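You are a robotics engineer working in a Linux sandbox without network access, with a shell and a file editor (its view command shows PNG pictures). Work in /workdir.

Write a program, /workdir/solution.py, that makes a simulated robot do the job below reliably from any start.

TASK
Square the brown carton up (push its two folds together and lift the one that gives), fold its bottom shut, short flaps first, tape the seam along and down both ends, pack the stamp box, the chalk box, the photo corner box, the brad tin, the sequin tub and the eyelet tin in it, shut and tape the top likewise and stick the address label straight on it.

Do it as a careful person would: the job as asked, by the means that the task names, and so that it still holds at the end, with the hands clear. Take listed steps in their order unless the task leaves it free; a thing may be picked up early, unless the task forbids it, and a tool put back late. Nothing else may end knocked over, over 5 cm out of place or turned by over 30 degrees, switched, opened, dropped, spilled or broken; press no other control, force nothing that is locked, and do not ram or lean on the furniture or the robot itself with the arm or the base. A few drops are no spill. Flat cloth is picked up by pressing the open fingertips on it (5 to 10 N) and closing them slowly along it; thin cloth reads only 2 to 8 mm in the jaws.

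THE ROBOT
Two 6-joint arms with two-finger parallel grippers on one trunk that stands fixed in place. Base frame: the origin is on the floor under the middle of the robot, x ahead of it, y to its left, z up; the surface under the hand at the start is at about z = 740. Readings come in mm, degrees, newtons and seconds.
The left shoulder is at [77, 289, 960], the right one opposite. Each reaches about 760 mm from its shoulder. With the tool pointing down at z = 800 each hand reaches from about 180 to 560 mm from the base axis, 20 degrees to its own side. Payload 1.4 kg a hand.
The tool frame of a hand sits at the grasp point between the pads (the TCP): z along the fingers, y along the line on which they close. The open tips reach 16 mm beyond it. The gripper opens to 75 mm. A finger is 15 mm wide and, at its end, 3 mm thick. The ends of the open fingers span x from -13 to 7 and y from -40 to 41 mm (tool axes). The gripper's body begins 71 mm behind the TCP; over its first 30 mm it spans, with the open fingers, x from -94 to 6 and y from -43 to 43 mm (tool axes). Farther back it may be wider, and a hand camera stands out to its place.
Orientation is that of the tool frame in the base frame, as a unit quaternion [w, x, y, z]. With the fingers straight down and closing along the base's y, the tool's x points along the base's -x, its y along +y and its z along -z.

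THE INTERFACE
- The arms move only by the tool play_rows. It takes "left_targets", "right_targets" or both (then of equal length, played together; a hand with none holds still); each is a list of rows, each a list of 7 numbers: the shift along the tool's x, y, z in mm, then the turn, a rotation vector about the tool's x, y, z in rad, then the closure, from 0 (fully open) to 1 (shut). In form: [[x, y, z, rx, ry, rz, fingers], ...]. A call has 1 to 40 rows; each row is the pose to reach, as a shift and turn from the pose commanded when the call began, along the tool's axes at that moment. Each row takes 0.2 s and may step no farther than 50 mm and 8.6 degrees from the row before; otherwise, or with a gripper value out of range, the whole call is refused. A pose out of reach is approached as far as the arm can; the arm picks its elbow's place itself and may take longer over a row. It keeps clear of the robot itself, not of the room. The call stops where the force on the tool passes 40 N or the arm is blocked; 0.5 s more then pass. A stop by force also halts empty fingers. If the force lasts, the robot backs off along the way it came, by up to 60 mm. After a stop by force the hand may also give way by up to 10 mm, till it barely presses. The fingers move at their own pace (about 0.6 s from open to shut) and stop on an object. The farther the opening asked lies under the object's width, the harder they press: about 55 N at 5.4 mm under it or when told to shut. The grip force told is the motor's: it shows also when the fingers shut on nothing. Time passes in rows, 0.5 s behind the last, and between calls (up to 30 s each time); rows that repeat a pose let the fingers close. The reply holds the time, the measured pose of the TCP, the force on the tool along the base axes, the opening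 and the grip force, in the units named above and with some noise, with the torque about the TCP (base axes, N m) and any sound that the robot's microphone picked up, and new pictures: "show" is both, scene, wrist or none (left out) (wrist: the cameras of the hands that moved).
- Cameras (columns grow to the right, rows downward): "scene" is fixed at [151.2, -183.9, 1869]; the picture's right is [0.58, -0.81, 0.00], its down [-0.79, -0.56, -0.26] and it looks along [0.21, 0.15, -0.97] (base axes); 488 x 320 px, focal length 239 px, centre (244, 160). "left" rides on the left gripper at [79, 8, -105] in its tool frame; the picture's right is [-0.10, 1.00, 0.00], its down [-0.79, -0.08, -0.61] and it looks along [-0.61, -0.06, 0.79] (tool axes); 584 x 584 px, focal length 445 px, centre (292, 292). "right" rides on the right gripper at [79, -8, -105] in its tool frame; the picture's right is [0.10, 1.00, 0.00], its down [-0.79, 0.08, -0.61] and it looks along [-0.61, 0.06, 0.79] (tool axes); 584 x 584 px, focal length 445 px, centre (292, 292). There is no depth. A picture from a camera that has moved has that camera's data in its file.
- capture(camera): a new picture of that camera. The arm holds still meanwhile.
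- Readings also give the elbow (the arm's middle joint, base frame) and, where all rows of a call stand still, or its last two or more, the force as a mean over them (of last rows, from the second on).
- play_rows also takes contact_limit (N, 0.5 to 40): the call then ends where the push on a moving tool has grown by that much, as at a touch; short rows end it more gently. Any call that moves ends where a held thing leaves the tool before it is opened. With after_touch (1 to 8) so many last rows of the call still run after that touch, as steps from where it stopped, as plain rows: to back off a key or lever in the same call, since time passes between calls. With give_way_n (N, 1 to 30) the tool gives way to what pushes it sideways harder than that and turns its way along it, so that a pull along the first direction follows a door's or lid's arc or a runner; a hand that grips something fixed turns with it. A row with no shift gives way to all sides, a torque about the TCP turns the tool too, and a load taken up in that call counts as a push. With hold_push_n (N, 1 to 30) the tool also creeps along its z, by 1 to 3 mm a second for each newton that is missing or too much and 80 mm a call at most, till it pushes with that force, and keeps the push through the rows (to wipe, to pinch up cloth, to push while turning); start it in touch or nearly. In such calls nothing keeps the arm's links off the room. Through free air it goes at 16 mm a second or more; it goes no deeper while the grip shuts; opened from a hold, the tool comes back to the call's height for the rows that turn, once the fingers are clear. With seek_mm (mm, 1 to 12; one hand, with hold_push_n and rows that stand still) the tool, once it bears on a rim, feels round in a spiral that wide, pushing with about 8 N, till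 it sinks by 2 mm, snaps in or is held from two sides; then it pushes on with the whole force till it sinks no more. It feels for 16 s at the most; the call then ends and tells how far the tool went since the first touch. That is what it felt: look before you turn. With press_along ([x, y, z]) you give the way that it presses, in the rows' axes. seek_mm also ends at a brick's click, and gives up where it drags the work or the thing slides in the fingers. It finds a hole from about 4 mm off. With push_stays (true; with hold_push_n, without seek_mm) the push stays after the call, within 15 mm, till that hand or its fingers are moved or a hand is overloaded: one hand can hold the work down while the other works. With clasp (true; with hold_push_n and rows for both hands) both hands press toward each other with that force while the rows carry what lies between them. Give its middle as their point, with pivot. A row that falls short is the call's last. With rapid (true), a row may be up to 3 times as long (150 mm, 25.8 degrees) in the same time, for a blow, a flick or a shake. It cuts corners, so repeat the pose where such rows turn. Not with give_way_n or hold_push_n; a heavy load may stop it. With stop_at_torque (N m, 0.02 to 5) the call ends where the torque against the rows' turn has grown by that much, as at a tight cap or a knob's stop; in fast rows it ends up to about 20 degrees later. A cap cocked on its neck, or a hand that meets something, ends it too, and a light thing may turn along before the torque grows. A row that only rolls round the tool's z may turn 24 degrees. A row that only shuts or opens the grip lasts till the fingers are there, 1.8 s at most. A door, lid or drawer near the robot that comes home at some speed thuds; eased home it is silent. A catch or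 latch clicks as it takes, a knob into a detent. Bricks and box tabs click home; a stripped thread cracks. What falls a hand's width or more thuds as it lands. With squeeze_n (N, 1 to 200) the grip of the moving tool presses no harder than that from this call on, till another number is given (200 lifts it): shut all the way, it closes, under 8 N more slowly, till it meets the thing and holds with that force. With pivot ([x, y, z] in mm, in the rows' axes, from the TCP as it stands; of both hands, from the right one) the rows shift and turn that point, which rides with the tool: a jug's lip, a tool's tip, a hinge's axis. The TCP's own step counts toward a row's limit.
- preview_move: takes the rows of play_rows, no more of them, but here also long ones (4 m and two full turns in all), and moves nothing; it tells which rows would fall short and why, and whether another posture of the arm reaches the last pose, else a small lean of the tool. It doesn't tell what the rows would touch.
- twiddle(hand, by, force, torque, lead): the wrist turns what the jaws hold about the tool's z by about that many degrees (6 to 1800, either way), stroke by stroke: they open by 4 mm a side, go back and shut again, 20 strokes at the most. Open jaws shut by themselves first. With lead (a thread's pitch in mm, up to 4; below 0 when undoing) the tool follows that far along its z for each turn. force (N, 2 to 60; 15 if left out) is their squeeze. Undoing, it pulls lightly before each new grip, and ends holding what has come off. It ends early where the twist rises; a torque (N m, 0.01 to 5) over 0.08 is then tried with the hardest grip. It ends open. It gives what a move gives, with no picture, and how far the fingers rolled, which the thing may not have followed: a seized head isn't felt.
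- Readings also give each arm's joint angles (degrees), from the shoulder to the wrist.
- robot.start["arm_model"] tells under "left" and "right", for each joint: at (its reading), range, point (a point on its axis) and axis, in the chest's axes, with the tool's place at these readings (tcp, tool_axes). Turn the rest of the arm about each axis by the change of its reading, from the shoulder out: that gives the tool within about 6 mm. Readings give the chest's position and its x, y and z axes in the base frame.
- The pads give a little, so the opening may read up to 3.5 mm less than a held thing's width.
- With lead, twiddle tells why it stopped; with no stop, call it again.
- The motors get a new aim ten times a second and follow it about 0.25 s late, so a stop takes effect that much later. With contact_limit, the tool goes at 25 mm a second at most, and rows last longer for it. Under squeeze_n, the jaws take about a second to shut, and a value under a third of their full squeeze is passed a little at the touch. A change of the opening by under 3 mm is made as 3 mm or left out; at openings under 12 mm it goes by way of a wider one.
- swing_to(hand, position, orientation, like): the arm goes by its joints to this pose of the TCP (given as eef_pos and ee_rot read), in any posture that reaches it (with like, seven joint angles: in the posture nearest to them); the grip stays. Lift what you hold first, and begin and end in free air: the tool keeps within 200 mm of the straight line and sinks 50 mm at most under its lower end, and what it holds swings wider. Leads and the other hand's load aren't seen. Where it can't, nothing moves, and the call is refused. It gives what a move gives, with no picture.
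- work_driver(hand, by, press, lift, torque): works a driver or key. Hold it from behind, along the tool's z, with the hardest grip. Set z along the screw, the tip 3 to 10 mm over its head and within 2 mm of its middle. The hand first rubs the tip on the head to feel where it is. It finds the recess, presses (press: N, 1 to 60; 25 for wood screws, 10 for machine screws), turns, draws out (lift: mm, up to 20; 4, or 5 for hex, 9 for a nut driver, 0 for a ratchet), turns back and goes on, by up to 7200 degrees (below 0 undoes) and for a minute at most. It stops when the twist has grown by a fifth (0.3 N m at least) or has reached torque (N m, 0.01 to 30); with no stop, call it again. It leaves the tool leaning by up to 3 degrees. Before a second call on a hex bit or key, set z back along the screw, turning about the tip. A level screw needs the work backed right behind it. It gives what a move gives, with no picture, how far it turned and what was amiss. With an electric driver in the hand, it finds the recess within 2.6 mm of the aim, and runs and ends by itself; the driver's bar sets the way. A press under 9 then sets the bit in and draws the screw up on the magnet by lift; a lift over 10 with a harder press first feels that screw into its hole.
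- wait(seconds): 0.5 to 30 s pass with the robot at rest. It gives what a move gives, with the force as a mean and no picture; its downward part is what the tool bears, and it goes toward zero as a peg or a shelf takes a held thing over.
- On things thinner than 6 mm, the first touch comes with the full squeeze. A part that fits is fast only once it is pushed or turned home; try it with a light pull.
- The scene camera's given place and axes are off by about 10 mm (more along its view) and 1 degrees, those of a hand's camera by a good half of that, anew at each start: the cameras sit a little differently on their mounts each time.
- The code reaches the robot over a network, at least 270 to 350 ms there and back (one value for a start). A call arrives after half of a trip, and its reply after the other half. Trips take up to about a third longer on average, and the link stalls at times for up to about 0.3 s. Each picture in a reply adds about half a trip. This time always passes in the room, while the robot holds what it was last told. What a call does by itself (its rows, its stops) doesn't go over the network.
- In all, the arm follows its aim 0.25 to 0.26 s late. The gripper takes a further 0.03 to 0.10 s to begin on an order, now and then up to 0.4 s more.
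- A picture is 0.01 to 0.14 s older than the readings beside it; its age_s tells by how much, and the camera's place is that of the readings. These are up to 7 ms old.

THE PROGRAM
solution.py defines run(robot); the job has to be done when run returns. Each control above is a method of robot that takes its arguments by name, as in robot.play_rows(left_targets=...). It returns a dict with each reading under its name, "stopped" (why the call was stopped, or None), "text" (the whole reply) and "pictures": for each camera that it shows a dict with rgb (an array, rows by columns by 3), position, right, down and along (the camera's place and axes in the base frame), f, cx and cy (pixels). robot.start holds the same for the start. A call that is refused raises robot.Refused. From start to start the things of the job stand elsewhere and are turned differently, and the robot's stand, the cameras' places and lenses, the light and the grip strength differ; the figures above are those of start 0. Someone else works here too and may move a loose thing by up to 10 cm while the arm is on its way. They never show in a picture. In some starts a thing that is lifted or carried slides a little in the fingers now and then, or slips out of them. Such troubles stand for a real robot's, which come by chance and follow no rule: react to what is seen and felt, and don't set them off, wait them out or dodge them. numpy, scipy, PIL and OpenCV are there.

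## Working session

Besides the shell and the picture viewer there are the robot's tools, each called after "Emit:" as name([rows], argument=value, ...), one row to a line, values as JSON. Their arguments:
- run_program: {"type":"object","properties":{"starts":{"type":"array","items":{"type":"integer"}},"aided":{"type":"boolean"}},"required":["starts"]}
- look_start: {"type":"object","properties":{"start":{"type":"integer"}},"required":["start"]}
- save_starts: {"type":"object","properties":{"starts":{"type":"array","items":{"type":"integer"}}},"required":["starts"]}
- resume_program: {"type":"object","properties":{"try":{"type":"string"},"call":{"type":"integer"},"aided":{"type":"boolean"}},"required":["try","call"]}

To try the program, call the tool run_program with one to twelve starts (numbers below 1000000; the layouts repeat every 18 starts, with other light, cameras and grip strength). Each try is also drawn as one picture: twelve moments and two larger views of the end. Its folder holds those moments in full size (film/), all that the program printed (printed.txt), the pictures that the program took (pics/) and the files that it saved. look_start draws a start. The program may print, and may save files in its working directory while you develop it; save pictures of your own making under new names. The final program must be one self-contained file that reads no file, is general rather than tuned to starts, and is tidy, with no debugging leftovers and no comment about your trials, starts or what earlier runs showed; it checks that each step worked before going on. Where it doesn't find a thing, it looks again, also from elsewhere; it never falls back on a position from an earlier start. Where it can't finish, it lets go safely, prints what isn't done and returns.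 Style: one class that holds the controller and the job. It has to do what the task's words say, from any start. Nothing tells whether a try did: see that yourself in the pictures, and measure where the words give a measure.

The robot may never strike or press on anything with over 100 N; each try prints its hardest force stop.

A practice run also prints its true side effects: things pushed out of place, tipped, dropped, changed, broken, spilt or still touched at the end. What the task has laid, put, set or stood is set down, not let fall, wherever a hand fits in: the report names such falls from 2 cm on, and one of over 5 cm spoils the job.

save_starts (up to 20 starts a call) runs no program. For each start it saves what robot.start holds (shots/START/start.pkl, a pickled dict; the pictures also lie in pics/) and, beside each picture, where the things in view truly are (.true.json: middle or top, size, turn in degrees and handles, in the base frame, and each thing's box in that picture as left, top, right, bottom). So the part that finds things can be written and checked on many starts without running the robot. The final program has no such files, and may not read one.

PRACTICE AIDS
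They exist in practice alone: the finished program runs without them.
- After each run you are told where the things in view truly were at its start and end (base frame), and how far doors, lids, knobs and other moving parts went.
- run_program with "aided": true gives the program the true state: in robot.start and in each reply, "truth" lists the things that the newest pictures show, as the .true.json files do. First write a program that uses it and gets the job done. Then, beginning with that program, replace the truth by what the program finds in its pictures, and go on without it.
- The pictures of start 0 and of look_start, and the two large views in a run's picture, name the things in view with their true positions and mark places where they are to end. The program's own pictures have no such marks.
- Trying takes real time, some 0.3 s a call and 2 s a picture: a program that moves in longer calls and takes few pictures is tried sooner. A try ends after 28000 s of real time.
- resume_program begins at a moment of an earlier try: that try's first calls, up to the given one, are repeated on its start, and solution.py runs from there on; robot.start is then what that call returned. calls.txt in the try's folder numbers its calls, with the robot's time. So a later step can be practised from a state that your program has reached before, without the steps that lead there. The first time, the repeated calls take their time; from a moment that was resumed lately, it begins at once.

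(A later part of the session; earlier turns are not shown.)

```bash
cd /workdir; cat src/g_handle.py src/k_pack.py src/y_job.py src/z_run.py
```

```text
    # ------------------------------------------------------- taking and putting

    def hold(self, hand, name, origin, axes, balls, weight, centre):
        """Notes what a hand holds, from the thing's own frame in the tool frame and its balls and weight in that frame."""
        self.held[hand] = Held(name, self.width(hand), origin, axes, moved(balls, origin, axes), weight, origin + axes @ centre)
        self.blocks.pop(name, None)

    def carrier(self, name):
        return next((hand for hand in HANDS if self.held[hand].name == name), None)

    def approach(self, name, plan, grip):
        """Brings open fingers round a thing. The plan gives the hand and its pose; it is made anew where the thing is seen to have moved."""
        if name not in self.blocks:
            self.search(name)
        for _ in range(4):
            (hand, p, R), before = plan(), self.blocks[name]
            self.rest(OTHER[hand])
            self.travel(hand, p + 70 * Z, R, grip)
            if not self.find(name, [self.snap(hand)]):
                self.search(name)
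            now = self.blocks[name]
            shift, twist = (now.centre - before.centre) * [1, 1, 0], wrap(yaw_of(now) - yaw_of(before), 180)
            if np.linalg.norm(shift) < 8 and abs(twist) < 6 and np.linalg.norm(self.aim[hand].p - p - 70 * Z) < 1:
                p, R = before.centre + shift + turn(Z, twist) @ (p - before.centre), turn(Z, twist) @ R
                for up in (45, 25, 0, 0):
                    self.go(hand, Aim(p + up * Z, R), speed=55, rest=3, exact=True)
                    if up == 0 and np.linalg.norm(self.miss(hand)) < 7:
                        return hand
                raise Trouble(f"the fingers do not get round the {name}")
        raise Trouble(f"the {name} does not stay in its place")

    def seize(self, hand, name, width, force):
        self.grip(hand, 1.0, squeeze_n=force)
        if not -7 < self.width(hand) - width < 4:
            raise Trouble(f"the {name} is not between the fingers")

    def release(self, hand, grip):
        self.held[hand], self.contact[hand] = NOTHING, FINGERTIP
        self.grip(hand, grip, squeeze_n=200)

    # The items.

    @staticmethod
    def item_grasp(name, centre, yaw, tilt):
        item, R = ITEMS[name], down(yaw, tilt)
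        pads = centre + (item.size[2] / 2 - 12) * Z + (8 * np.tan(np.radians(tilt)) - item.behind) * heading(yaw)
        return pads - 12 * R[:, 2], R

    def grasp_rooms(self, hand, name):
        """A function of an item's middle and the tool's yaw and tilt that yields the room on the way down to it."""
        grip = opening(ITEMS[name].size[1] + 24)
        room, over_table = self.room(hand, grip, (name, "table"), True), self.room(hand, grip, (name,), True)

        def rooms(*grasp):
            p, R = self.item_grasp(name, *grasp)
            yield over_table(p, R) + 10
            yield from (room(p + up * Z, R) for up in (0, 70, 35))
        return rooms

    def plan_grasp(self, name, block):
        """The hand, yaw and tilt for taking an item, as near as can be to the tilt that packs it level; and their room."""
        rooms = {hand: self.grasp_rooms(hand, name) for hand in ITEMS[name].hands}
        yaws = range(-180, 180, 10) if is_round(name) else (yaw_of(block), yaw_of(block) + 180)
        options = [(0.25 * abs(tilt - ITEMS[name].tilt) + 6 * (SIDE[hand] * (block.centre[1] - 100) < 0), (hand, yaw, tilt))
                   for hand in rooms for yaw in yaws for tilt in range(-12, 61, 3)]
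        return roomiest(options, lambda grasp: rooms[grasp[0]](block.centre, *grasp[1:]), 14)

    def table_room(self, name, block, spaces=(), slack=0.0):
        """How clear a thing that lay like that would be of the others, of some spaces and, with some slack, of the table's edge."""
        rim, others = footprint_balls(block), [block for key, block in self.blocks.items() if not key.startswith((name, "table"))]
        return min(gap_to_blocks(rim, stacked([*others, *spaces])), rim[:, 0].min() - self.mat[0] + EDGE_BEFORE_MAT + slack)

    def shift_item(self, name):
        """Drags an item under two fingertips to a place where the fingers can get round it; it would catch on the mat's edge."""
        block, grip = self.blocks[name], opening(14)
        mat = Block(vec(*self.mat[:2], TABLE), turn(Z, self.mat[2]), vec(*MAT_HALF - 8, 50))
        steps = [mat] if gap_to_blocks(footprint_balls(block), stacked([mat])) > 0 else []
        rooms = {hand: self.room(hand, grip, (name,), True) for hand in HANDS}
        shifted = lambda shift: block._replace(centre=block.centre + shift)

        def aim(yaw, tilt, shift, push=NO_PUSH):
            return Aim(tip_at(block.centre + block.half[2] * Z + shift, down(yaw, tilt)), down(yaw, tilt), grip, push)

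        def plan_press(shift):
            options = [(0.1 * abs(tilt), (hand, yaw, tilt)) for hand in HANDS for yaw in range(-120, 121, 20) for tilt in range(-40, 46, 5)]
            return roomiest(options, lambda way: (rooms[way[0]](*aim(*way[1:], at)) for at in (0, shift, 45 * Z, shift + 45 * Z)), 14)

        def shift_rooms(shift):
            yield from (self.table_room(name, shifted(part * shift), steps) + 12 * (1 - part) for part in (1, 0.7, 0.4))
            yield self.plan_grasp(name, shifted(shift))[1]
            yield plan_press(shift)[1]
        options = [(0.04 * length, length * heading(way)) for length in (45, 70, 100, 130) for way in range(0, 360, 20)]
        shift, room = roomiest(options, shift_rooms, 14)
        if room < 1:
            raise Trouble(f"the {name} is out of reach")
        hand, *lean = plan_press(shift)[0]
        self.rest(OTHER[hand])
        self.travel(hand, *aim(*lean, 45 * Z)[:3])
        self.go(hand, aim(*lean, 4 * Z), aim(*lean, 0, -3 * Z), speed=60, exact=True)
        self.go(hand, *[aim(*lean, part * shift, unit(shift) - 3 * Z) for part in (0.2, 1)], speed=40, rest=2)
        self.go(hand, aim(*lean, shift), aim(*lean, shift + 45 * Z), speed=80)
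        self.blocks[name] = shifted(shift)
        self.search(name)

    def reach_for(self, name):
        """The hand, yaw and tilt for taking an item, which is first dragged clear where it must be or where two grasps have failed."""
        if name not in self.blocks:
            self.search(name)
        for _ in range(3):
            grasp, room = self.plan_grasp(name, self.blocks[name])
            if room > 3 and self.grasps < 3:
                return grasp
            self.grasps = 0
            self.shift_item(name)
        raise Trouble(f"the {name} is out of reach")

    def take_item(self, name):
        """Lifts an item, and gives the hand and its tilt."""
        def plan():
            hand, *lean = self.reach_for(name)
            return hand, *self.item_grasp(name, self.blocks[name].centre, *lean)
        hand, width = self.carrier(name), ITEMS[name].size[1]
        if not hand:
            self.grasps += 1
            hand = self.approach(name, plan, opening(width + 24))
            self.seize(hand, name, width, 25)
            self.grasps = 0
            p, R = self.pose(hand)
            axes = R.T @ frame(Z, cross(R[:, 1], Z))
            self.hold(hand, name, (self.blocks[name].centre - p) @ R * [1, 0, 1], axes, item_balls(name), 0.6, np.zeros(3))
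            self.go(hand, Aim(self.aim[hand].p + 70 * Z), speed=100)
        return hand, np.degrees(np.arcsin(self.held[hand].axes[2, 0]))

    def set_item_down(self, hand, place, yaw, tilt):
        """Lowers the held item, as level as the room allows, to a place on the table or on the carton's floor."""
        self.rest(OTHER[hand])
        held = self.held[hand]
        size = ITEMS[held.name].size
        grip = opening(size[1] + 8)
        room = self.room(hand, grip, ("table",))

        def lowest(x):
            R = down(yaw + x[0], x[1], x[2])
            height = abs(x[3]) + 6 - ((held.balls[:, :3] - held.origin) @ R[2]).min()
            return place + vec(x[4], x[5], height) - R @ held.origin, R, height - size[2] / 2

        def merit(x):
            p, R, fall = lowest(x)
            return min(room(p, R), 7) - 0.2 * fall - 0.4 * max(0, fall - 16) - 0.3 * np.hypot(*x[4:]) - (0.02 if is_round(held.name) else 0.15) * abs(x[0])
        best = best_climb(merit, [(0, tilt, side, 8, 0, 0) for side in (0, -22, 22)], (6, 6, 8, 5, 4, 4), self.random, 18)[0]
        way, last = [lowest(best)[:2]], np.r_[lowest(best)[0][:2], best[:3]]
        while way[-1][0][2] < place[2] + (70 if place[2] < MAT_TOP + 1 else 225):
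            pose = lambda x: (vec(*x[:2], way[-1][0][2] + 25), down(yaw + x[2], *x[3:]))
            last = climb(lambda x: min(room(*pose(x)), 25) - 0.012 * ((x - last) ** 2).sum(), last, (4, 4, 3, 4, 4), self.random, 8)[0]
            way.append(pose(last))
        if min(room(*pose) for pose in way) < -1:
            raise Trouble(f"there is no room for the {held.name}")
        self.travel(hand, *way[-1], speed=150)
        for i in range(len(way) - 2, -1, -2):
            self.go(hand, *way[max(i - 1, 0):i + 1][::-1], speed=60, rest=3, exact=True)
            if np.linalg.norm(self.miss(hand)) > 14:
                raise Trouble(f"the {held.name} is caught on its way down")
        self.blocks[held.name] = Block(place + vec(*best[4:], size[2] / 2), turn(Z, yaw + best[0]), size / 2)
        self.release(hand, grip)
        self.go(hand, *way[1:], speed=80)

    def set_aside(self, name):
        """Puts an item on a free place beside the working space, from which it can be taken with a tilt nearer to that for packing."""
        hand, tilt = self.take_item(name)
        item, rooms, spaces = ITEMS[name], self.grasp_rooms(hand, name), self.working_space()

        def place_rooms(next_tilt, option):
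            centre, yaw = option
            yield self.table_room(name, Block(centre, turn(Z, yaw), item.size / 2), spaces) / 2.5
            yield from rooms(centre, yaw, tilt)
            yield from rooms(centre, yaw, next_tilt)
        places = cuboid(range(220, 740, 20), SIDE[hand] * np.arange(230, 720, 20), (TABLE + item.size[2] / 2,))
        options = [(0.01 * abs(abs(centre[1]) - 330), (centre, yaw)) for centre in places for yaw in range(-120, 121, 30)]
        for leeway in (0, 10, 22, 90):
            (centre, yaw), room = roomiest(options, partial(place_rooms, np.clip(tilt, item.tilt - leeway, item.tilt + leeway)), 14)
            if room > 2:
                return self.set_item_down(hand, vec(*centre[:2], TABLE), yaw, tilt)
        raise Trouble(f"there is no free place for the {name}")

    def working_space(self):
        """The strip of table on which the carton is worked; while it is flat, also its way there and the room for bracing it."""
        space = [Block(vec(500, 55, TABLE), np.eye(3), vec(400, 245, 50))]
        if self.box.skew < 45:
            space.append(Block(vec(self.squaring_place()[0], 300, TABLE), np.eye(3), vec(110, 55, 50)))
            space += [Block(vec(x, y, TABLE), turn(Z, yaw), vec(200, 145, 50)) for x, y, yaw in np.linspace(self.box[:3], self.squaring_place(), 5)]
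        return space

    def clear_away(self, name):
        if name not in self.blocks or gap_to_blocks(footprint_balls(self.blocks[name]), stacked(self.working_space())) < 0:
            self.set_aside(name)

    # The tape gun. For taping the hand holds it reversed, with the camera over the roll.

    @staticmethod
    def gun_grasp(place, reverse):
        R = turn(Z, place[2])
        return vec(*place[:2], GUN_HEIGHT) + R @ (vec(25, 0, -9) if reverse else vec(15, 0, -8)), R @ down(180 * reverse)

    def take_gun(self, *reversals):
        """Lifts the gun, the first of some ways round for which there is room."""
        def plan():
            room = self.room("left", 0.2, ("gun", "table"), True)
            grasps = [self.gun_grasp(gun_place(self.blocks["gun"]), reverse) for reverse in reversals]
            return "left", *max(grasps, key=lambda grasp: min(5, room(*grasp), room(grasp[0] + 70 * Z, grasp[1])))
        if not self.carrier("gun"):
            self.approach("gun", plan, 0.2)
            self.seize("left", "gun", 20, 200)
            place, (p, R) = gun_place(self.blocks["gun"]), self.pose("left")
            self.hold_gun((vec(*place[:2], GUN_HEIGHT) - p) @ R * [1, 0, 1], down(180 * (R[:, 0] @ heading(place[2]) > 0)).T)
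            self.go("left", Aim(self.aim["left"].p + 70 * Z), speed=100)

    def hold_gun(self, origin, axes):
        self.hold("left", "gun", origin, axes, GUN_BALLS, *GUN_WEIGHT)
        self.contact["left"] = origin + axes @ ROLLER

    def lay_gun(self, place):
        held = self.held["left"]
        R = turn(Z, place[2]) @ held.axes.T
        p = vec(*place[:2], GUN_HEIGHT) - R @ held.origin
        self.travel("left", p + 50 * Z, R, speed=150)
        self.go("left", Aim(p + 2 * Z), speed=60, exact=True)
        self.held["left"] = held._replace(weight=0.0)
        self.go("left", Aim(p - 2 * Z), speed=40)
        self.blocks["gun"] = gun_block(*place)
        self.release("left", 0.2)
        self.go("left", Aim(p + 70 * Z), speed=100)

    def parking_place(self):
        """A free place beside the working space where the left hand can take the gun either way round."""
        room = self.room("left", 0.2, ("gun", "table"), True)

        def rooms(place):
            yield from (room(p + up * Z, R) for p, R in (self.gun_grasp(place, way) for way in (True, False)) for up in (0, 70))
            yield self.table_room("gun", gun_block(*place), self.working_space()) / 2.5 + 6
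        places = cuboid(range(260, 500, 10), range(400, 560, 15), range(70, 131, 10))
        return roomiest([(0.02 * np.linalg.norm(place - [330, 450, 90]), place) for place in places], rooms, 25)[0]

    def park_gun(self):
        self.take_gun(False, True)
        self.lay_gun(self.parking_place())

    def return_gun(self):
        """Lays the gun where it was found, or as near to that as there is room."""
        self.take_gun(False)
        room = self.room("left", 0.2, ("table",), True)

        def rooms(place):
            yield from (room(p + up * Z, R) for p, R in [self.gun_grasp(place, False)] for up in (0, 70))
            yield self.table_room("gun", gun_block(*place), slack=30) + 8
        shifts = cuboid(range(-20, 21, 10), range(-20, 21, 10), (-5, 0, 5))
        self.lay_gun(roomiest([(0.2 * np.linalg.norm(shift * [1, 1, 3]), self.gun_home + shift) for shift in shifts], rooms, 15)[0])

    # -------------------------------------------------------------- the packing

    def turn_upright(self):
        """Tips the carton twice, from bottom up to bottom down."""
        self.set_box(facing(self.box, 0))
        while self.box.lower[1] < 45:
            self.turn_over(Y, vec(0, 0, -9.5), self.work_place(0))
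            if self.box.tipped[2, 2] < -0.5:
                self.set_box(self.box._replace(tipped=STANDING, upper=OPEN, lower=SHUT))

    def turn_for_packing(self):
        self.drag(self.work_place(-60))

    def look_inside(self):
        """Notes the items that are seen in the open carton and whose place is not known."""
        for hand in HANDS:
            self.rest(OTHER[hand])
            view = self.look(hand, middle_of(self.box), 320, -SIDE[hand] * 45, 80)
            for name, item in ITEMS.items():
                points, areas = self.footprint([view], [item.colour], CARTON_FLOOR + item.size[2], ("box", *ITEMS))
                inside = within(plan_of(self.box), points)
                if name not in self.blocks and areas[inside].sum() > 500:
                    centre = vec(*np.median(points[inside], axis=0), CARTON_FLOOR + item.size[2] / 2)
                    self.blocks[name] = Block(centre, turn(Z, self.box.yaw), item.size / 2)

    def pack(self, name):
        item = ITEMS[name]
        if name not in self.blocks and not self.carrier(name):
            self.look_inside()
        if name in self.blocks and within(plan_of(self.box), self.blocks[name].centre[:2]):
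            return
        for _ in range(3):
            if not self.carrier(name) and abs(self.reach_for(name)[2] - item.tilt) > 12:
                self.set_aside(name)
        hand, tilt = self.take_item(name)
        slot = vec(self.box.x, self.box.y, CARTON_FLOOR) + turn(Z, self.box.yaw) @ vec(*item.slot, 0)
        self.set_item_down(hand, slot, self.box.yaw + item.facing, tilt)

    def check_packing(self):
        """Packs once more what is not seen in the carton but somewhere else."""
        for name in filter(self.carrier, ITEMS):
            self.pack(name)
        for name in ITEMS:
            self.blocks.pop(name, None)
        self.look_inside()
        for name in [name for name in ITEMS if name not in self.blocks]:
            if self.look_for(name):
                self.pack(name)
        for name in ITEMS:
            self.blocks.pop(name, None)

    # ----------------------------------------------------------------- the job

    def back_off(self, hand):
        """Opens a hand's fingers a little unless they carry something, and draws it back where there is most room."""
        self.adopt(hand, self.command[hand])
        if not self.held[hand].name and self.width(hand) > 2:
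            self.grip(hand, min(self.aim[hand].grip, opening(self.width(hand) + 20)), squeeze_n=200)
        p, R, grip, _ = self.aim[hand]
        room, back = self.room(hand, grip), -R[:, 2]
        ways = (Z, back, back + Z, back * [1, 1, 0] + 1e-6, SIDE[hand] * Y, SIDE[hand] * Y + Z)
        shifts = [(0, 0 * Z)] + [(0, 50 * unit(way)) for way in ways]
        shift = roomiest(shifts, lambda shift: (room(p + part * shift, R) + 20 * (1 - part) for part in (1, 0.5)))[0]
        self.go(hand, Aim(p + shift), speed=60)

    def let_go(self):
        """Takes all pushes off and backs both hands off; a hand that the other one hems in tries again after it."""
        for hand in HANDS:
            if self.has_dropped(hand) or f"({hand} hand): the held thing left" in self.reading.get("text", ""):
                self.held[hand], self.drop = NOTHING, vec(*self.pose(hand)[0][:2], TABLE)
            if not self.held[hand].name:
                self.contact[hand] = FINGERTIP
        with suppress(Trouble):
            self.move({hand: [Aim(push=NO_PUSH)] for hand in HANDS})
        hemmed = set(HANDS)
        for hand in 2 * HANDS:
            with suppress(Trouble):
                if hand in hemmed:
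                    self.back_off(hand)
                    hemmed.remove(hand)

    def attempt(self, step, *args):
        """Does a step, and tells whether it worked; after a trouble it lets go, looks at the carton again and tries anew."""
        self.wariness = 0.0
        for tries in range(8):
            try:
                for hand in HANDS:
                    self.affirm(hand)
                if tries and self.doubts is not None:
                    self.inspect(self.box, *self.doubts)
                self.doubts = None if self.box is None or step in (self.stick_label, self.check_label, self.tidy_up) else []
                step(*args)
                return True
            except (Trouble, ValueError) as trouble:
                print(f"In {step.__name__}, {trouble}.")
                self.let_go()
        return False

    def tidy_up(self):
        """Puts down what the hands still hold, lays the tape gun back and draws both hands back."""
        for name in filter(self.carrier, ITEMS):
            self.set_aside(name)
        if self.gun_home is not None:
            if "gun" not in self.blocks:
                self.park_gun()
            if np.linalg.norm(gun_place(self.blocks["gun"]) - self.gun_home) > 30:
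                self.return_gun()
        for hand in HANDS:
            self.rest(hand)

    def steps(self):
        """The job's steps in their order, each with what it is called and its arguments."""
        closing = lambda end: [(f"folding the {end}'s short flaps", self.fold_short_flaps), (f"folding the {end}'s long flaps", self.fold_long_flaps),
                               (f"taping the {end}", self.tape_seam)]
        return [("finding the things", self.find_things), ("moving the tape gun aside", self.park_gun),
                *[(f"moving the {name} aside", self.clear_away, name) for name in ITEMS],
                ("squaring the carton up", self.square_up), ("standing it bottom up", self.stand_up), *closing("bottom"),
                ("turning it upright", self.turn_upright), ("turning it for packing", self.turn_for_packing),
                *[(f"packing the {name}", self.pack, name) for name in ITEMS], ("looking into the carton", self.check_packing), *closing("top"),
                ("sticking the label on", self.stick_label), ("getting the label straight", self.check_label)]

    def work(self):
        undone = []
        for title, *step in self.steps():
            if undone or not self.attempt(*step):
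                undone.append(title)
        if not self.attempt(self.tidy_up):
            undone.append("tidying up")
        print(f"Not done: {', '.join(undone)}." if undone else "The carton is packed, taped and labelled.")


def run(robot):
    Job(robot).work()
```

```bash
cd /workdir/dev; export OMP_NUM_THREADS=1; (nohup python3 t2.py 1 27 3 9 11 13 4 5 6 > t2b.txt 2>&1 &) ; (nohup python3 t2.py 1 27 7 8 10 12 14 15 16 > t2c.txt 2>&1 &) ; cd ..; cat src/h_carton.py src/i_flaps.py
```

```text
    # -------------------------------------------------------------- the carton

    def begin(self, stage):
        """Takes both hands through free air to the first stage of a move that they make together."""
        for hand, aim in zip(HANDS, stage):
            self.travel(hand, *aim[:3])

    def squaring_place(self):
        return vec(max(400, self.mat[0] - EDGE_BEFORE_MAT + 125), 60, -90)

    def work_place(self, yaw):
        return vec(max(392, self.mat[0] - EDGE_BEFORE_MAT + 100), 12, yaw)

    def slide_flat(self):
        """Slides the flat carton, under a fingertip of either hand, to where both reach its folds."""
        goal = self.squaring_place()
        for _ in range(4):
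            start = vec(*self.box[:3])
            if np.all(np.abs(goal - start) < (15, 20, 6)):
                return

            def aim(hand, yaw, tilt, part, up=0.0, press=0.0, pull=0.0):
                at = lambda x, y, yaw: vec(x, y, MAT_TOP + 12) - SIDE[hand] * 130 * heading(yaw)
                R, way = down(yaw, tilt), unit(at(*goal) - at(*start))
                return Aim(tip_at(at(*start + part * (goal - start)) + up * Z, R), R, 1.0, pull * way - press * Z)
            leans = {}
            for hand in HANDS:
                room = self.room(hand, 1.0, ("box", "table"), True)
                options = [(0.05 * abs(yaw) + 0.3 * abs(tilt), (yaw, tilt)) for yaw in range(-90, 91, 30) for tilt in (-20, -10, 0, 10, 20)]
                leans[hand] = roomiest(options, lambda lean: (room(*aim(hand, *lean, part, up)) for part in (0, 1) for up in (0, 50)))[0]
            stage = lambda *how: [aim(hand, *leans[hand], *how) for hand in HANDS]
            self.begin(stage(0, 50))
            self.both(stage(0, 5), stage(0, 0, 4), speed=60, exact=True)
            self.both(*[stage(part, 0, 4.5, 1.5) for part in np.linspace(0.1, 1, 5)], speed=50, rest=2)
            self.both(stage(1), stage(1, 50), speed=100)
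            self.inspect(self.box._replace(x=goal[0], y=goal[1], yaw=goal[2]))
        raise Trouble("the flat carton does not follow the fingers")

    def fold_aims(self, depth):
        """Functions for the aims of the left hand, which braces the left fold, and of the right, which lifts the other.

        The right hand's lower fingertip lies behind the fold, by a depth below its hinge, and its upper one over the wall beyond.
        """
        R = turn(Z, self.box.yaw + 90)
        hinge = vec(self.box.x, self.box.y, MAT_TOP) - (110 - 80 * cos(self.box.skew)) * R[:, 1]

        def brace(push, press=2.0, out=0.0, up=0.0, lean=45):
            axes = R @ down(0, 0, -lean)
            return Aim(tip_at(hinge + R @ vec(0, 222 + out - 0.3 * push, 1 + up), axes), axes, 1.0, R @ vec(0, -push, -press))

        def lift(skew, push, press=0.0, out=0.0, up=0.0):
            tilt, fold = min(25, skew / 3), vec(0, -160 * cos(skew), 4 + 160 * sin(skew))
            axes = R @ turn(X, 17) @ down(0, tilt)
            z = fold[2] - depth + 3 * sin(tilt)
            y = fold[1] - max(4 * sin(skew), (4 - (fold[2] - z) * cos(skew)) / max(sin(skew), 0.3) if skew > 76 else 0)
            force = push * unit(vec(0, 220, 4) - fold) - press * Z
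            return Aim(hinge + R @ vec(0, y - out + 0.35 * push, z + up) - axes @ LOWER_TIP, axes, 0.2, R @ force)
        self.contact["right"] = LOWER_TIP
        skew = max(self.box.skew, FLAT_SKEW) if depth > 5 else FLAT_SKEW
        self.begin((brace(0, 0, 10, 50), lift(skew, 0, 0, 10, 50)))
        self.both((brace(0, 0, 7, 20), lift(skew, 0, 0, 10, 20)), speed=80, rest=2, exact=True)
        self.both((brace(0, 2, 5), lift(skew, 0, 0, 10)), speed=50, rest=2, exact=True)
        return brace, lift

    def crack_folds(self, depth):
        """Pushes the flat carton's folds together and lifts the right one; it gives only to a fingertip at its hinge's height."""
        brace, lift = self.fold_aims(depth)
        stages = lambda *steps: [(brace(push), lift(skew, push)) for skew, push in steps]
        self.both(*stages((2, 14)), speed=25, rest=2)
        self.both(*stages((6, 14), (7, 27), (9, 27), (13, 22), (18, 16), (24, 12), (32, 8), (42, 6)), speed=25, rest=2)
        gives = self.miss("right")[1] > -10
        if gives:
            self.both(*stages((60, 4), (75, 3), (90, 2), (75, 2), (60, 1), (45, 1), (28, 0)), speed=70)
        else:
            self.both(*stages((24, 8), (12, 8), (3, 8), (2, 0)), speed=50)
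        self.both((brace(0, 0, 15, 30), lift(28 if gives else 2, 0, 0, 35)), speed=80)
        self.contact["right"] = FINGERTIP
        self.inspect(self.box._replace(skew=22.0), self.box)

    def square_up(self):
        """Lifts the fold that gives, and bends it well past upright so that the carton stays square."""
        for depth in (-0.5, -3, 2, -5, 4):
            if self.box.skew < 10:
                self.slide_flat()
                self.crack_folds(depth)
        if self.box.skew < 10:
            raise Trouble("the fold does not give")
        box = self.box
        brace, lift = self.fold_aims(14.5)
        self.doubts = [box._replace(skew=skew, y=y) for skew, y in ((30.0, box.y + 20), (80.0, 15))]
        skews = np.linspace(box.skew, 90, 7)
        self.both(*[(brace(push), lift(skew, push)) for skew, push in zip(skews, np.interp(skews, (20, 45, 90), (8, 6, 3)))], speed=60)
        if np.linalg.norm(self.miss("right")) > 20:
            raise Trouble("the fold does not come up")
        self.both((brace(2, 0, 0, 20, 35), lift(90, 3, 2)), speed=40)
        slide = (15 - box.y - 80 * cos(box.skew)) * heading(box.yaw + 180)
        slid = lambda aim: aim._replace(p=aim.p + slide)
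        self.both((slid(brace(4, 0, 0, 20, 35)), slid(lift(90, 3))), speed=60)
        x, y, _ = vec(box.x, box.y, 0) + slide + 80 * cos(box.skew) * heading(box.yaw + 180)
        self.set_box(box._replace(x=x, y=y, skew=90.0))
        self.go("right", slid(lift(98, 3, 7)), speed=40)
        self.go("left", slid(brace(0, 0, 40, 28, 35)), slid(brace(0, 0, 170, 118, 35)), speed=100)
        self.go("right", *[slid(lift(skew, 1.5, 6)) for skew in (107, 115, 124, 132, 139)], speed=50, rest=15)
        self.go("right", *[slid(lift(*step)) for step in ((130, 0, 3), (115, 0, 1), (100, 0), (85, 0), (85, 0, 0, 25, 30))], speed=50)
        self.contact["right"] = FINGERTIP
        self.inspect()
        if abs(self.box.skew - 90) > 15:
            raise Trouble("the carton does not stay square")

    def turn_over(self, axis, offset, place, sweep=90):
        """Clasps the carton between two fingertips on an axis of its own, off its middle by an offset, and turns it on its way to a place.

        While both its ends are open it tends to fold flat again, so the fingertips are set askew against that.
        """
        box = self.box
        askew, squeeze = -4 * Y * (max(*box.upper, *box.lower) < 45), 8.5
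        half = np.abs(axis) @ (114, 84, 0) + 2
        across = np.degrees(np.arctan2(axis[1], axis[0])) - 90

        def turned(part):
            x, y, yaw = vec(*box[:3]) + min(1, 1.5 * part) * (place - vec(*box[:3]))
            return box._replace(x=x, y=y, yaw=yaw, tipped=turn(axis, part * sweep) @ box.tipped)

        def aim(hand, roll, part, up, out, push=0.0):
            now = turned(part)
            R, side = turn(Z, now.yaw + across), SIDE[hand]
            axes = R @ turn(Y, roll + 0.91 * part * sweep - 90) @ turn(X, -36 * side) @ down()
            point = middle_of(now) + turn(Z, now.yaw) @ now.tipped @ (offset + side * askew) + side * (half + out) * R[:, 1] + up * Z
            return Aim(tip_at(point, axes), axes, 1.0, -side * push * R[:, 1])
        arc = [(part, (25 if part < 1 else 12) if sweep else 5, -1) for part in np.linspace(0, 1, 7)]
        rolls, steps = {}, [(0, 0, 25), (1, 5, 20), (0, 0, 0)] + arc
        for hand in HANDS:
            room = self.room(hand, 1.0, ("box",), True)
            rolls[hand], least = roomiest([(0, roll) for roll in range(-20, 126, 3)], lambda roll: (room(*aim(hand, roll, *step)) for step in steps), 60)
            if sweep and least < 10 and np.linalg.norm(place - box[:3]) > 15:
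                self.turn_over(axis, offset, place, 0)
                return self.turn_over(axis, offset, place)
        stage = lambda *step: [aim(hand, rolls[hand], *step) for hand in HANDS]
        self.begin(stage(0, 0, 25))
        self.both(stage(0, 0, 6), speed=100, rest=2, exact=True)
        self.both(stage(0, 0, -1, squeeze), speed=40)
        self.doubts = [turned(1)]
        self.both(*[stage(*step, squeeze) for step in arc], speed=100)
        self.both(stage(1, 5, -1, squeeze), speed=40)
        self.both(stage(1, 5, 0, 2), stage(1, 5, 6), speed=20)
        self.both(stage(1, 5, 20), speed=100)
        self.set_box(turned(1))
        self.doubts = [box]
        self.inspect()

    def stand_up(self):
        if self.box.tipped[2, 2] < 0.5:
            if self.box.skew < 78:
                self.square_up()
            self.turn_over(-X, vec(0, 3, 25), self.work_place(-90))

    # --------------------------------------------------------------- the flaps

    def plan_pinch(self, sides, states):
        """How a hand can take one of some flaps by its faces and follow it through states of the carton.

        Gives the hand, a function for its aim in the state of a number, and the room that it has.
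        """
        solids = [panels(state) for state in states]
        clear = {hand: self.room(hand, 0.4, ("box",), True) for hand in HANDS}
        others = {side: [stacked([block for name, block in blocks.items() if not name.endswith(str(side))]) for blocks in solids] for side in sides}

        def aim(grasp, number, grip=1.0, back=0.0, press=0.0):
            _, side, yaw, tilt, along = grasp
            flap = solids[number][f"box upper {side}"]
            R = flap.axes @ down(yaw, tilt)
            return Aim(flap.centre + flap.axes @ vec(0, along * (flap.half[1] - 18), 15) - back * R[:, 2], R, grip, -press * Z)

        def rooms(grasp):
            for number, back in [(0, 60), (-1, 60)] + [(number, 0) for number in range(0, len(states), 2)]:
                p, R = aim(grasp, number, 1.0, back)[:2]
                yield clear[grasp[0]](p, R)
                yield 3 * gap_to_blocks(moved(hand_balls(0.4), p, R), others[grasp[1]][number])
        grasps = product(HANDS, sides, (-90, 90), (0, 15, 30, 45, 60), (-1, -0.6, -0.3, 0, 0.3, 0.6, 1))
        grasp, room = roomiest([(0.1 * abs(grasp[3] - 35) + 2.5 * abs(grasp[4]), grasp) for grasp in grasps], rooms, 40)
        return grasp[0], lambda *how: aim(grasp, *how), room

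    def pinch(self, hand, aim, room):
        if room < 0:
            raise Trouble("no hand reaches the flap")
        self.rest(OTHER[hand])
        self.contact[hand] = np.zeros(3)
        self.travel(hand, *aim(0, 0.4, 60)[:3])
        self.go(hand, aim(0, 0.4), speed=80, exact=True)
        self.grip(hand, 1.0, squeeze_n=200)
        if not 1.2 < self.width(hand) < 7:
            raise Trouble("the flap is not between the fingers")

    def unpinch(self, hand, aim):
        self.grip(hand, 0.5)
        self.go(hand, aim, speed=100)
        self.contact[hand] = FINGERTIP

    def drag(self, place):
        """Drags the standing carton by a long flap to a place; either end of its seam may come to point that way."""
        for _ in range(5):
            self.set_box(facing(self.box, place[2]))
            start = vec(*self.box[:3])
            if np.all(np.abs(place - start) < (12, 12, 4)):
                return
            for part in (1, 0.5):
                states = [self.box._replace(x=x, y=y, yaw=yaw) for x, y, yaw in np.linspace(start, start + part * (place - start), 9)]
                hand, aim, room = self.plan_pinch((1, 3), states)
                if room > 10:
                    break
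            self.pinch(hand, aim, room)
            self.doubts = states[4::4]
            self.go(hand, *[aim(number) for number in range(1, 9)], speed=70, rest=2)
            self.set_box(states[-1])
            self.unpinch(hand, aim(8, 0.5, 60))
            self.inspect()
        raise Trouble("the carton does not follow the fingers")

    def plan_bend(self, box, side, angle):
        return self.plan_pinch([side], [folded(box, [side], part) for part in np.linspace(box.upper[side], angle, 7)])

    def bend(self, side, angle, press):
        """Bends a flap by its faces while pressing the carton down, and tells whether it gave; a blocked flap prises the fingers open."""
        hand, aim, room = self.plan_bend(self.box, side, angle)
        self.pinch(hand, aim, room)
        before = self.box
        self.set_box(folded(before, [side], 0.4 * angle))
        self.go(hand, *[aim(number, 1.0, 0, press) for number in range(7)], speed=60, rest=3)
        gave = self.width(hand) < 12
        if gave and self.miss(hand)[2] > 8:
            self.go(hand, aim(6, 1.0, 0, 1.7 * press), rest=3)
        self.go(hand, aim(4, 1.0, 0, 0.4 * press), aim(2), speed=60)
        self.unpinch(hand, aim(2, 0.5, 60))
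        if not gave:
            self.set_box(before)
        return gave

    def crease(self, sides):
        """Bends flaps half way in, one by one, and tells whether they gave; after that they fold without pushing the carton away."""
        for _ in range(2):
            fresh = [side for side in sides if self.box.upper[side] < 8]
            if fresh:
                gave = all(self.bend(side, CREASE, 7) for side in fresh)
                self.inspect()
                if not gave:
                    return False
        return True

    def fold_short_flaps(self):
        """Bends both short flaps far into the carton and keeps them there till they have set."""
        self.set_box(facing(self.box, -60))
        if np.any(np.abs(vec(*self.box[:3]) - self.work_place(-60)) > (25, 30, 10)):
            self.drag(self.work_place(-60))
        if not self.crease([0, 2]):
            for side in (1, 3):
                self.bend(side, -25, 2)
                self.inspect()
            raise Trouble("a long flap stood in the way of a short one")

        def aim(hand, swing, angle, off=0.0, push=0.0):
            lean = np.interp(angle, (0, 90, 120, 150), (50, 45, 38, 24))
            R = turn(Z, self.box.yaw + 90 + swing) @ frame(vec(0.1, -SIDE[hand] * sin(lean), -cos(lean)), SIDE[hand] * Y)
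            return flap_aim(self.box, 1 + SIDE[hand], angle, R, 58, off, push)
        swings, options = {}, [(0.7 * abs(swing), swing) for swing in range(-30, 31, 5)]
        for hand in HANDS:
            room = self.room(hand, 1.0, ("box",), True)
            swings[hand] = roomiest(options, lambda swing: (room(*aim(hand, swing, *step)) for step in ((5, 18), (55, 60), (150,))), 50)[0]
        stage = lambda *how: [aim(hand, swings[hand], *how) for hand in HANDS]
        self.begin(stage(min(self.box.upper[::2]) - 8, 18))
        self.doubts = [folded(self.box, [0, 2], 87)]
        self.both(*[stage(angle) for angle in np.linspace(min(self.box.upper[::2]) - 8, 148, 11)], speed=80, rest=2, exact=True)
        for push in range(1, 7):
            if np.mean([self.flap_angle(hand, 1 + SIDE[hand]) for hand in HANDS]) < 142:
                self.both(stage(148, 0, push), rest=3)
        self.pause(15)
        self.both(*[stage(angle) for angle in np.linspace(148, 75, 5)], stage(55, 60), speed=80)
        self.inspect(*self.doubts, self.box)
        if min(self.box.upper[::2]) < 60:
            raise Trouble("the short flaps spring back too far")
        self.choose_taping_place()

    def flap_angle(self, hand, side):
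        """How far a flap is folded if the hand's fingertips lie on it."""
        flap = panels(folded(self.box, [side], 0))[f"box upper {side}"]
        out, _, up = (self.touch_point(hand) - flap.centre) @ flap.axes + FLAP / 2 * Z
        return np.degrees(np.arctan2(-out, up) + 4 / np.hypot(out, up))

    def fold_long_flaps(self):
        """Brings the carton to where it will be taped, and presses both long flaps shut; they stay more than half folded."""
        x, y, yaw = self.taping_place
        there = facing(self.box, yaw)._replace(x=x, y=y, yaw=yaw)
        if any(there.upper[side] < 8 and self.plan_bend(there, side, CREASE)[2] < 12 for side in (1, 3)):
            self.drag(self.work_place(10))
            self.crease([1, 3])
        self.drag(self.taping_place)
        self.crease([1, 3])

        def aim(hand, yaw, tilt, angle, push=0.0, off=0.0):
            R = down(self.box.yaw + yaw, tilt, -SIDE[hand] * np.interp(angle, (0, 90), (40, 30)))
            return flap_aim(self.box, 2 - SIDE[hand], angle, R, 68, off, push)
        leans, options = {}, [(0.5 * abs(yaw) + 0.5 * abs(tilt - 30), (yaw, tilt)) for yaw in range(-40, 41, 10) for tilt in range(10, 56, 5)]
        for hand in HANDS:
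            room = self.room(hand, 1.0, ("box",), True)
            leans[hand] = roomiest(options, lambda lean: (room(*aim(hand, *lean, *step)) for step in ((5, 0, 25), (30, 0, 50), (90,))), 60)[0]
        stages = lambda *steps: [[aim(hand, *leans[hand], *step) for hand in HANDS] for step in steps]
        angle, push = min(self.box.upper[1::2]), 4.0
        self.begin(*stages((angle - 6, 0, 25)))
        self.doubts = [folded(self.box, [1, 3], 53)]
        self.both(*stages((angle - 4,)), speed=50, rest=2, exact=True)
        while angle < 86 and push < 12:
            self.both(*stages((min(angle + 14, 92), push)), speed=40, rest=3)
            before, angle = angle, np.mean([self.flap_angle(hand, 2 - SIDE[hand]) for hand in HANDS])
            push += 1.0 * (angle < before + 7)
        self.pause(10)
        self.both(*stages((70, 3), (45,), (30, 0, 50)), speed=60)
        self.inspect(*self.doubts, self.box)
        if min(self.box.upper[1::2]) < 42:
            raise Trouble("the long flaps spring back too far")
```

```bash
cd /workdir; cat src/j_tape.py src/l_label.py
```

```text
    # ---------------------------------------------------------------- the tape

    def roller_aim(self, box, along, up, pitch, push=0.0, press=0.0):
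        """The left hand's aim, by where the gun's roller is along a carton's seam and over its top."""
        seam, R = heading(box.yaw), turn(Z, box.yaw) @ turn(-Y, pitch) @ turn(X, -90) @ self.held["left"].axes.T
        return Aim(top_of(box) + along * seam + up * Z - R @ self.contact["left"], R, 1.0, push * seam - press * Z)

    @staticmethod
    def holding_aim(box, along, yaw, tilt, angle, push=0.0, off=0.0):
        """The right hand's aim, by the fold of the long flap under its outer finger; once that is shut, its fingers straddle the seam."""
        aim = flap_aim(box, 3, angle, down(box.yaw + yaw, tilt), 66, off + 2, push)
        return aim._replace(p=aim.p + turn(Z, box.yaw) @ vec(along, 16, 0), grip=0.4)

    @staticmethod
    def bracing_aim(box, out, push=0.0):
        """The right hand's aim for bracing the near end."""
        seam, R = heading(box.yaw), down(box.yaw + 45, 55)
        return Aim(tip_at(top_of(box) - (114 + out) * seam - 40 * Z, R), R, 1.0, push * seam)

    def pushing(self, hand, aim, blocks):
        """For an aim: the arm's room, its balls as it stands and as it is commanded, and the share of the push that it can give."""
        arm = self.arm[hand]
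        q, reach = inverse(arm, aim.p, aim.R)
        lag = lag_limit(q) * np.sign(torques(arm, q, self.contact[hand], aim.push))
        command = self.lead(hand, q, lag, aim.push)
        balls = arm_balls(arm, q, np.vstack([hand_balls(aim.grip), self.held[hand].balls]))
        led = arm_balls(RATED[hand], command, hand_balls(aim.grip))
        room = min(2 * reach, 2 * joint_room(command), gap_to_robot(arm, balls), gap_to_robot(RATED[hand], led), gap_to_blocks(balls, blocks))
        return room, balls, led, self.give(hand, q, lag, aim.push)[0]

    @staticmethod
    def room_beside(own, other):
        """The room of one pushing arm beside another."""
        return min(own[0], gap_between(own[1], other[1]) - 10, gap_between(own[2], other[2]) - 20)

    def plan_taping(self, starts, leeway):
        """The carton's place, within a leeway of some starts; where and how the right hand holds it; and the gun's first pitch."""
        blocks, homes = self.obstacles(("box",)), [gun_block(*self.gun_home)] if leeway and self.box.lower[1] > 45 else []
        armed = copy(self)
        armed.held, armed.contact, armed.blocks = dict(self.held), dict(self.contact), {}
        armed.hold_gun(vec(-25, 0, -9), down(180).T)

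        def score(x):
            box, pitch = self.box._replace(x=x[0], y=x[1], yaw=x[2]), x[6]
            holder, bracer = (self.pushing("right", aim, blocks) for aim in (self.holding_aim(box, *x[3:6], 90, 17), self.bracing_aim(box, 24)))
            rooms = [25, holder[0], bracer[0], 50 * holder[3] - 22, self.table_room("box", plan_of(box), homes, 45)]
            near = (-145, -46, pitch), (-124, -46, pitch, 6.5), (-114, 16, pitch, 2.5), (-80, 12, pitch, 0, 7)
            far = (120, 10, -147, 0, 5), (126, -15, -147, -6), (126, -46, -147, -6), (150, -46, -122)
            for right, steps in ((holder, near), (bracer, far)):
                rooms += [self.room_beside(armed.pushing("left", armed.roller_aim(box, *step), blocks), right) for step in steps]
            awkward = np.maximum([abs(x[4]) - 55, x[3] - 80, 15 - x[3], x[5] - 62, -88 - pitch, pitch + 70], 0).sum()
            return min(rooms) - awkward - 0.03 * (x[3] + np.linalg.norm(x[:3] - self.work_place(22)))
        spread = (leeway, 1.5 * leeway, 0.4 * leeway, 20, 12, 8, 6)
        best, room = best_climb(score, [(*start, 45, 45, 50, -80) for start in starts], spread, self.random, 18, 25)
        if room < -10:
            raise Trouble("there is no room for taping")
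        return best

    def choose_taping_place(self):
        self.taping_place = self.plan_taping([self.work_place(yaw) + shift for yaw, shift in ((20, 0), (32, 40 * X), (36, 50 * Y))], 22)[:3]

    def hold_flaps(self, *hold):
        """Presses both long flaps shut, the left one ahead, and leaves the right hand on them, which also holds the carton still."""
        holder, blocks = partial(self.holding_aim, self.box, *hold), self.obstacles(("box",))

        def presser(lean, angle, push=0.0, off=0.0):
            aim = flap_aim(self.box, 1, angle, down(self.box.yaw + lean[0], lean[1], -35), 58, off, push)
            return aim._replace(p=aim.p + lean[2] * heading(self.box.yaw))
        steps = [((47, 0, 25), (47, 0, 25)), ((49,), (49,)), ((72, 3), (60, 3)), ((92, 5), (76, 5)), ((92, 5), (90, 9)), ((90,), (90, 17)), ((80, 0, 60), (90, 17))]
        theirs = [self.pushing("right", holder(*step), blocks) for _, step in steps]
        options = [(0.2 * (abs(yaw) + abs(tilt - 25)), (yaw, tilt, along)) for yaw in range(-45, 46, 15) for tilt in range(-5, 56, 10) for along in (-90, -50, 90)]
        lean = roomiest(options, lambda lean: (self.room_beside(self.pushing("left", presser(lean, *step), blocks), right)
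                                               for (step, _), right in zip(steps, theirs)))[0]
        stages = [(presser(lean, *left), holder(*right)) for left, right in steps]
        self.begin(stages[0])
        self.both(stages[1], speed=50, rest=2, exact=True)
        self.both(*stages[2:5], speed=40, rest=3)
        self.both(*stages[5:], speed=60, rest=3)
        self.inspect(self.box._replace(upper=SHUT))
        _, across, up = (self.touch_point("right") - top_of(self.box)) @ turn(Z, self.box.yaw)
        if abs(across) > 13 or up > 9:
            raise Trouble("the flaps are not held down")

    def roller(self):
        """Where the gun's roller is: along and across the seam, and over the carton's top."""
        return (self.touch_point("left") - top_of(self.box)) @ turn(Z, self.box.yaw)

    def roll(self, free, along, up, *how, helper=None):
        """Rolls the gun a step on; what the roller misses in the free directions is made up in the next step."""
        aim = self.roller_aim(self.box, along, up, *how)
        ways = {"left": [aim._replace(p=aim.p + turn(Z, self.box.yaw) @ (free * self.steering))]}
        self.move({**ways, "right": [helper]} if helper else ways, speed=35, rest=2)
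        self.steering = np.clip(free * (self.steering + 0.8 * (vec(along, 0, up) - self.roller())), -25, 25)

    def follow_near_end(self, push):
        """Notes how far the roller has pushed the carton along."""
        pushed = self.roller()[0] + 126 - 0.7 * push
        if pushed > 28:
            raise Trouble("the roller has slipped off the near wall")
        x, y, _ = self.box[:3] + pushed * heading(self.box.yaw)
        self.set_box(self.box._replace(x=x, y=y))

    def start_tape(self, pitch):
        """Presses the roller on the near wall till the tape is heard to take; it does only on the seam, and the gun may droop in the fingers."""
        gun = self.held["left"]
        for droop in (4, 13, -5, 21):
            self.contact["left"], self.steering = gun.origin + gun.axes @ (ROLLER - droop * Z), np.zeros(3)
            self.go("left", self.roller_aim(self.box, -137, -44, pitch), speed=40, rest=3, exact=True)
            self.roll(Y + Z, -131, -44, pitch)
            for up, push in ((-44, 3), (-44, 5), (-43, 6.5), (-39, 6.5)):
                self.roll(Y + Z, -124, up, pitch, push)
                if self.heard("rip"):
                    self.follow_near_end(push)
                    return push
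            self.follow_near_end(push)
            self.go("left", self.roller_aim(self.box, -128, -44, pitch), self.roller_aim(self.box, -143, -44, pitch), speed=40)
        raise Trouble("the tape does not stick")

    def tape_near_end(self, pitch):
        """Sticks the tape's end on the near wall and rolls it up and over the edge; then the right hand lets the flaps go."""
        self.travel("left", *self.roller_aim(self.box, -145, -44, pitch)[:3])
        push = max(5.5, self.start_tape(pitch))
        for up in (-32, -18, -6):
            self.roll(Y, -123, up, pitch, push)
        if self.roller()[2] < -6:
            self.follow_near_end(push)
        for along, up in ((-121, 4), (-121, 10), (-121, 16), (-118, 19), (-114, 20), (-110, 20)):
            self.roll(Y, along, up, pitch, 2.5)
            if self.roller()[0] > -113 and self.roller()[2] > 4:
                break
        self.roll(Y, -105, 12, pitch, 1, 5, helper=Aim(push=-12 * Z))
        if self.roller()[0] < -114:
            raise Trouble("the roller does not get over the edge")
        self.roll(X + Y, -80, 12, pitch, 0, 7, helper=Aim(push=-8 * Z))
        self.go("right", Aim(push=-5 * Z), *[Aim(self.aim["right"].p + up * Z, push=NO_PUSH) for up in (6, 106)], speed=60, rest=3)
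        self.rest("right")

    def tape_top(self):
        """Rolls along the seam, leaning the gun ever farther so that its blade clears the far edge, till the roller drops over it."""
        silent = 0
        for along in range(-60, 81, 20):
            self.roll(X + Y, along, 12, np.interp(along, (-60, 80), (-92, -142)), 0, 7)
            silent = 0 if self.heard("rip") else silent + 1
            if silent > 1 or self.roller()[2] < -6:
                raise Trouble("the tape does not run out along the seam")
        self.travel("right", *self.bracing_aim(self.box, 22)[:3])
        for along in (94, 104, 110, 116, 121, 126, 131, 136):
            self.roll(X + Y, along, 10, -147, 0, 4.5)
            if self.roller()[2] < 2:
                return

    def tape_far_end(self):
        """Rolls down the far wall against the right hand's brace, and tips the blade into the tape."""
        brace = partial(self.bracing_aim, self.box)
        self.steering = np.zeros(3)
        self.roll(Y, 126, -10, -147, -3, helper=brace(0, 3))
        self.roll(Y + Z, 124, -12, -147, -6.5, helper=brace(0, 6.5))
        for up in (-23, -34, -44):
            self.roll(Y + Z, 124, up, -147, -6.5)
        self.roll(Y + Z, 124, -45, -147, -3.5, helper=brace(0, 3.5))
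        for pitch in range(-142, -100, 5):
            self.roll(Y + Z, 124, -45, pitch, -3.5)
            if self.heard("snap"):
                break
        self.both(*[(self.roller_aim(self.box, 124 + out, -45, pitch), brace(out)) for out in (0, 25)], speed=60)

    def is_taped(self):
        """Whether the seam, and the walls for 36 mm under its ends, are seen to be covered with tape."""
        way = np.r_[-150:-122:4, -104:105:4, 126:151:4]
        down_wall, R = np.maximum(np.abs(way) - 114, 0), turn(Z, self.box.yaw)
        points = top_of(self.box) + np.outer(np.clip(way, -114, 114), R[:, 0]) - np.outer(down_wall, Z)
        normals = np.where(down_wall[:, None] > 0, np.outer(np.sign(way), R[:, 0]), Z)
        sights = [("right", points[0], 300, self.box.yaw + 20, 50), ("left", points[-1], 280, self.box.yaw - 125, 40)]
        views, contrast = [self.look(*sight) for sight in sights], np.full(len(way), -np.inf)
        for view in views:
            a, b, c, d = (self.redness_at(view, points + across * R[:, 1], normals) for across in (-42, -8, 8, 42))
            contrast = np.fmax(contrast, np.minimum(b, c) - np.fmin(a, d))
        return np.sum(np.isfinite(contrast) & (contrast < 4.5)) <= 2 and np.mean(contrast >= 4.5) > 0.7

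    def tape_seam(self):
        """Tapes the seam in one pass. After a failed pass the gun is taken anew and the carton is put back in its place."""
        if "gun" not in self.blocks or self.box.upper[1] > 89:
            self.doubts = None
            self.set_box(self.box._replace(upper=HALF_SHUT))
            if "gun" not in self.blocks:
                self.park_gun()
            self.doubts = [self.box._replace(upper=SHUT)]
            self.inspect(self.box, *self.doubts)
            if self.box.upper[1] > 89 and self.is_taped():
                return
        self.set_box(facing(self.box, self.taping_place[2]))
        if np.any(np.abs(self.box[:3] - self.taping_place) > (25, 25, 8)):
            self.turn_over(Y, np.zeros(3), self.taping_place, 0)
        self.set_box(self.box._replace(upper=HALF_SHUT))
        self.doubts = [self.box._replace(upper=SHUT)]
        *hold, pitch = self.plan_taping([self.box[:3]], 0)[3:]
        self.hold_flaps(*hold)
        self.doubts = None
        self.take_gun(True)
        self.tape_near_end(pitch)
        self.tape_top()
        self.tape_far_end()
        self.rest("right")
        self.lay_gun(self.parking_place())
        self.inspect()
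        if not self.is_taped():
            raise Trouble("the tape has a gap")

    # --------------------------------------------------------------- the label

    @staticmethod
    def label_aim(point, yaw, pitch, swing, roll, grip=1.0):
        """Fingertips at a point, one over the other, on a label that points along a yaw."""
        R = turn(Z, yaw) @ turn(Y, pitch) @ turn(Z, swing) @ frame(X, roll * Y)
        return Aim(tip_at(point, R), R, grip, NO_PUSH)

    def peeling_aims(self, pitch, swing, roll):
        x, y, yaw = self.label
        lip = vec(x, y, LABEL_HEIGHT) - 33 * heading(yaw)
        return lambda along, up, grip=1.0: self.label_aim(lip + along * heading(yaw) + up * Z, yaw, pitch, swing, roll, grip)

    def laying_aims(self, across, swing, roll):
        middle, yaw = top_of(self.box) + across * heading(self.box.yaw + 90), self.box.yaw
        return lambda along, up, grip=1.0: self.label_aim(middle + along * heading(yaw) + up * Z, yaw, 30, swing, roll, grip)

    def plan_label(self):
        """The pitch for taking the label, the flap to lay it on, and the hand's swing and roll for both."""
        room, over_box = self.room("right", 0.4, ("feeder",), True), self.room("right", 1.0, ("box",), True)

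        def rooms(option):
            pitch, across, *hold = option
            peel, lay = self.peeling_aims(pitch, *hold), self.laying_aims(across, *hold)
            yield from (room(*peel(*step)) for step in ((-5, 0), (-45, 0), (-65, 100)))
            yield from (over_box(*lay(*step)) for step in ((-35, 110), (-40, 7), (-100, 30)))
        options = product(range(20, 61, 5), (-35, 35), range(-45, 46, 5), (-1, 1))
        option, room = roomiest([(0.3 * abs(way[0] - 25) + 0.25 * abs(way[2]) + 0.03 * way[1], way) for way in options], rooms, 20)
        if room < 0:
            raise Trouble("the label is out of reach")
        return option

    def find_laid_label(self):
        """The label's place on the carton's top, or None."""
        top, sheet = top_of(self.box), cuboid(*np.outer(LABEL_HALF, (-1, 1)), (0,))
        starts = [(*(top + across * heading(self.box.yaw + 90))[:2], self.box.yaw) for across in (-35, 35)]
        views = [self.look("left", top, 300, -50, 65)]
        place, quality = self.fit(views, lambda at: placed([sheet], *at, top[2]), starts, (15, 15, 8), ["paper"], ("box",), 60)
        return place if quality > 0.5 else None

    def lay_label(self):
        """Peels the label off the feeder, drapes it along a flap and lets it go while the left hand holds its other end down."""
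        self.set_box(facing(self.box, 20))
        self.rest("right")
        if self.find_laid_label() is not None:
            return
        self.rest("left")
        if not self.carrier("label"):
            self.search("feeder")
        pitch, across, *hold = self.plan_label()
        peel, lay = self.peeling_aims(pitch, *hold), self.laying_aims(across, *hold)
        if not self.carrier("label"):
            self.travel("right", *peel(-45, 0, 0.4)[:3])
            self.go("right", peel(-28, 0, 0.4), speed=60, rest=3, exact=True)
            self.go("right", peel(-6, 0, 0.4), speed=40, rest=3, exact=True)
            short = self.miss("right") @ heading(self.label[2])
            if short < -2.5:
                self.go("right", peel(short - 11, 0, 0.4), speed=30, rest=3)
            with suppress(Trouble):
                self.grip("right", 1.0, squeeze_n=200)
            axes = self.aim["right"].R.T @ turn(Z, self.label[2]) @ turn(Y, pitch)
            self.hold("right", "label", FINGERTIP, axes, LABEL_BALLS, 0.0, np.zeros(3))
            self.go("right", peel(-15, 15), peel(-42, 50), peel(-65, 100), speed=30, rest=3)
        self.travel("right", *lay(-35, 110)[:3])
        self.held["right"] = NOTHING
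        self.go("right", lay(-30, 75), speed=50, rest=3, exact=True)
        self.go("right", lay(-26, 55), lay(-33, 35), lay(-39, 18), lay(-40, 7), speed=40, rest=2)
        self.dab(top_of(self.box) + turn(Z, self.box.yaw) @ vec(35, across, 0))
        self.go("right", lay(-40, 9, 0.85), rest=4)
        self.go("right", lay(-60, 8, 0.85), lay(-80, 10, 0.85), lay(-100, 30, 0.85), speed=30, rest=2)
        self.rest("right")
        self.go("left", Aim(push=NO_PUSH), Aim(self.aim["left"].p + 40 * Z), speed=100)

    def dab(self, point):
        """Presses the left fingertips on a point of the carton's top."""
        room = self.room("left", 0.8, ("box",))
        aim = lambda lean, up, press=0.0: Aim(tip_at(point + up * Z, down(*lean)), down(*lean), 0.8, -press * Z)
        options = [(0.1 * abs(yaw + 40) + 0.2 * abs(tilt - 30), (yaw, tilt)) for yaw in range(-100, 41, 10) for tilt in range(0, 56, 5)]
        lean = roomiest(options, lambda lean: (room(*aim(lean, up)) for up in (0, 30)), 45)[0]
        self.travel("left", *aim(lean, 30)[:3])
        self.go("left", aim(lean, 4), aim(lean, 0, 5), speed=50, rest=3, exact=True)

    def stick_label(self):
        self.lay_label()
        place = self.find_laid_label()
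        if place is None:
            raise Trouble("the label is not on the carton")
        for point in placed([cuboid((42, 0, -42), (-20, 20), (0,))], *place, top_of(self.box)[2])[0]:
            self.dab(point)
            self.go("left", Aim(push=NO_PUSH), Aim(self.aim["left"].p + 35 * Z), speed=100)

    def check_label(self):
        place = self.find_laid_label()
        if place is None or abs(wrap(place[2] - self.box.yaw, 180)) > 6:
            raise Trouble("the label is not seen to lie straight")
```

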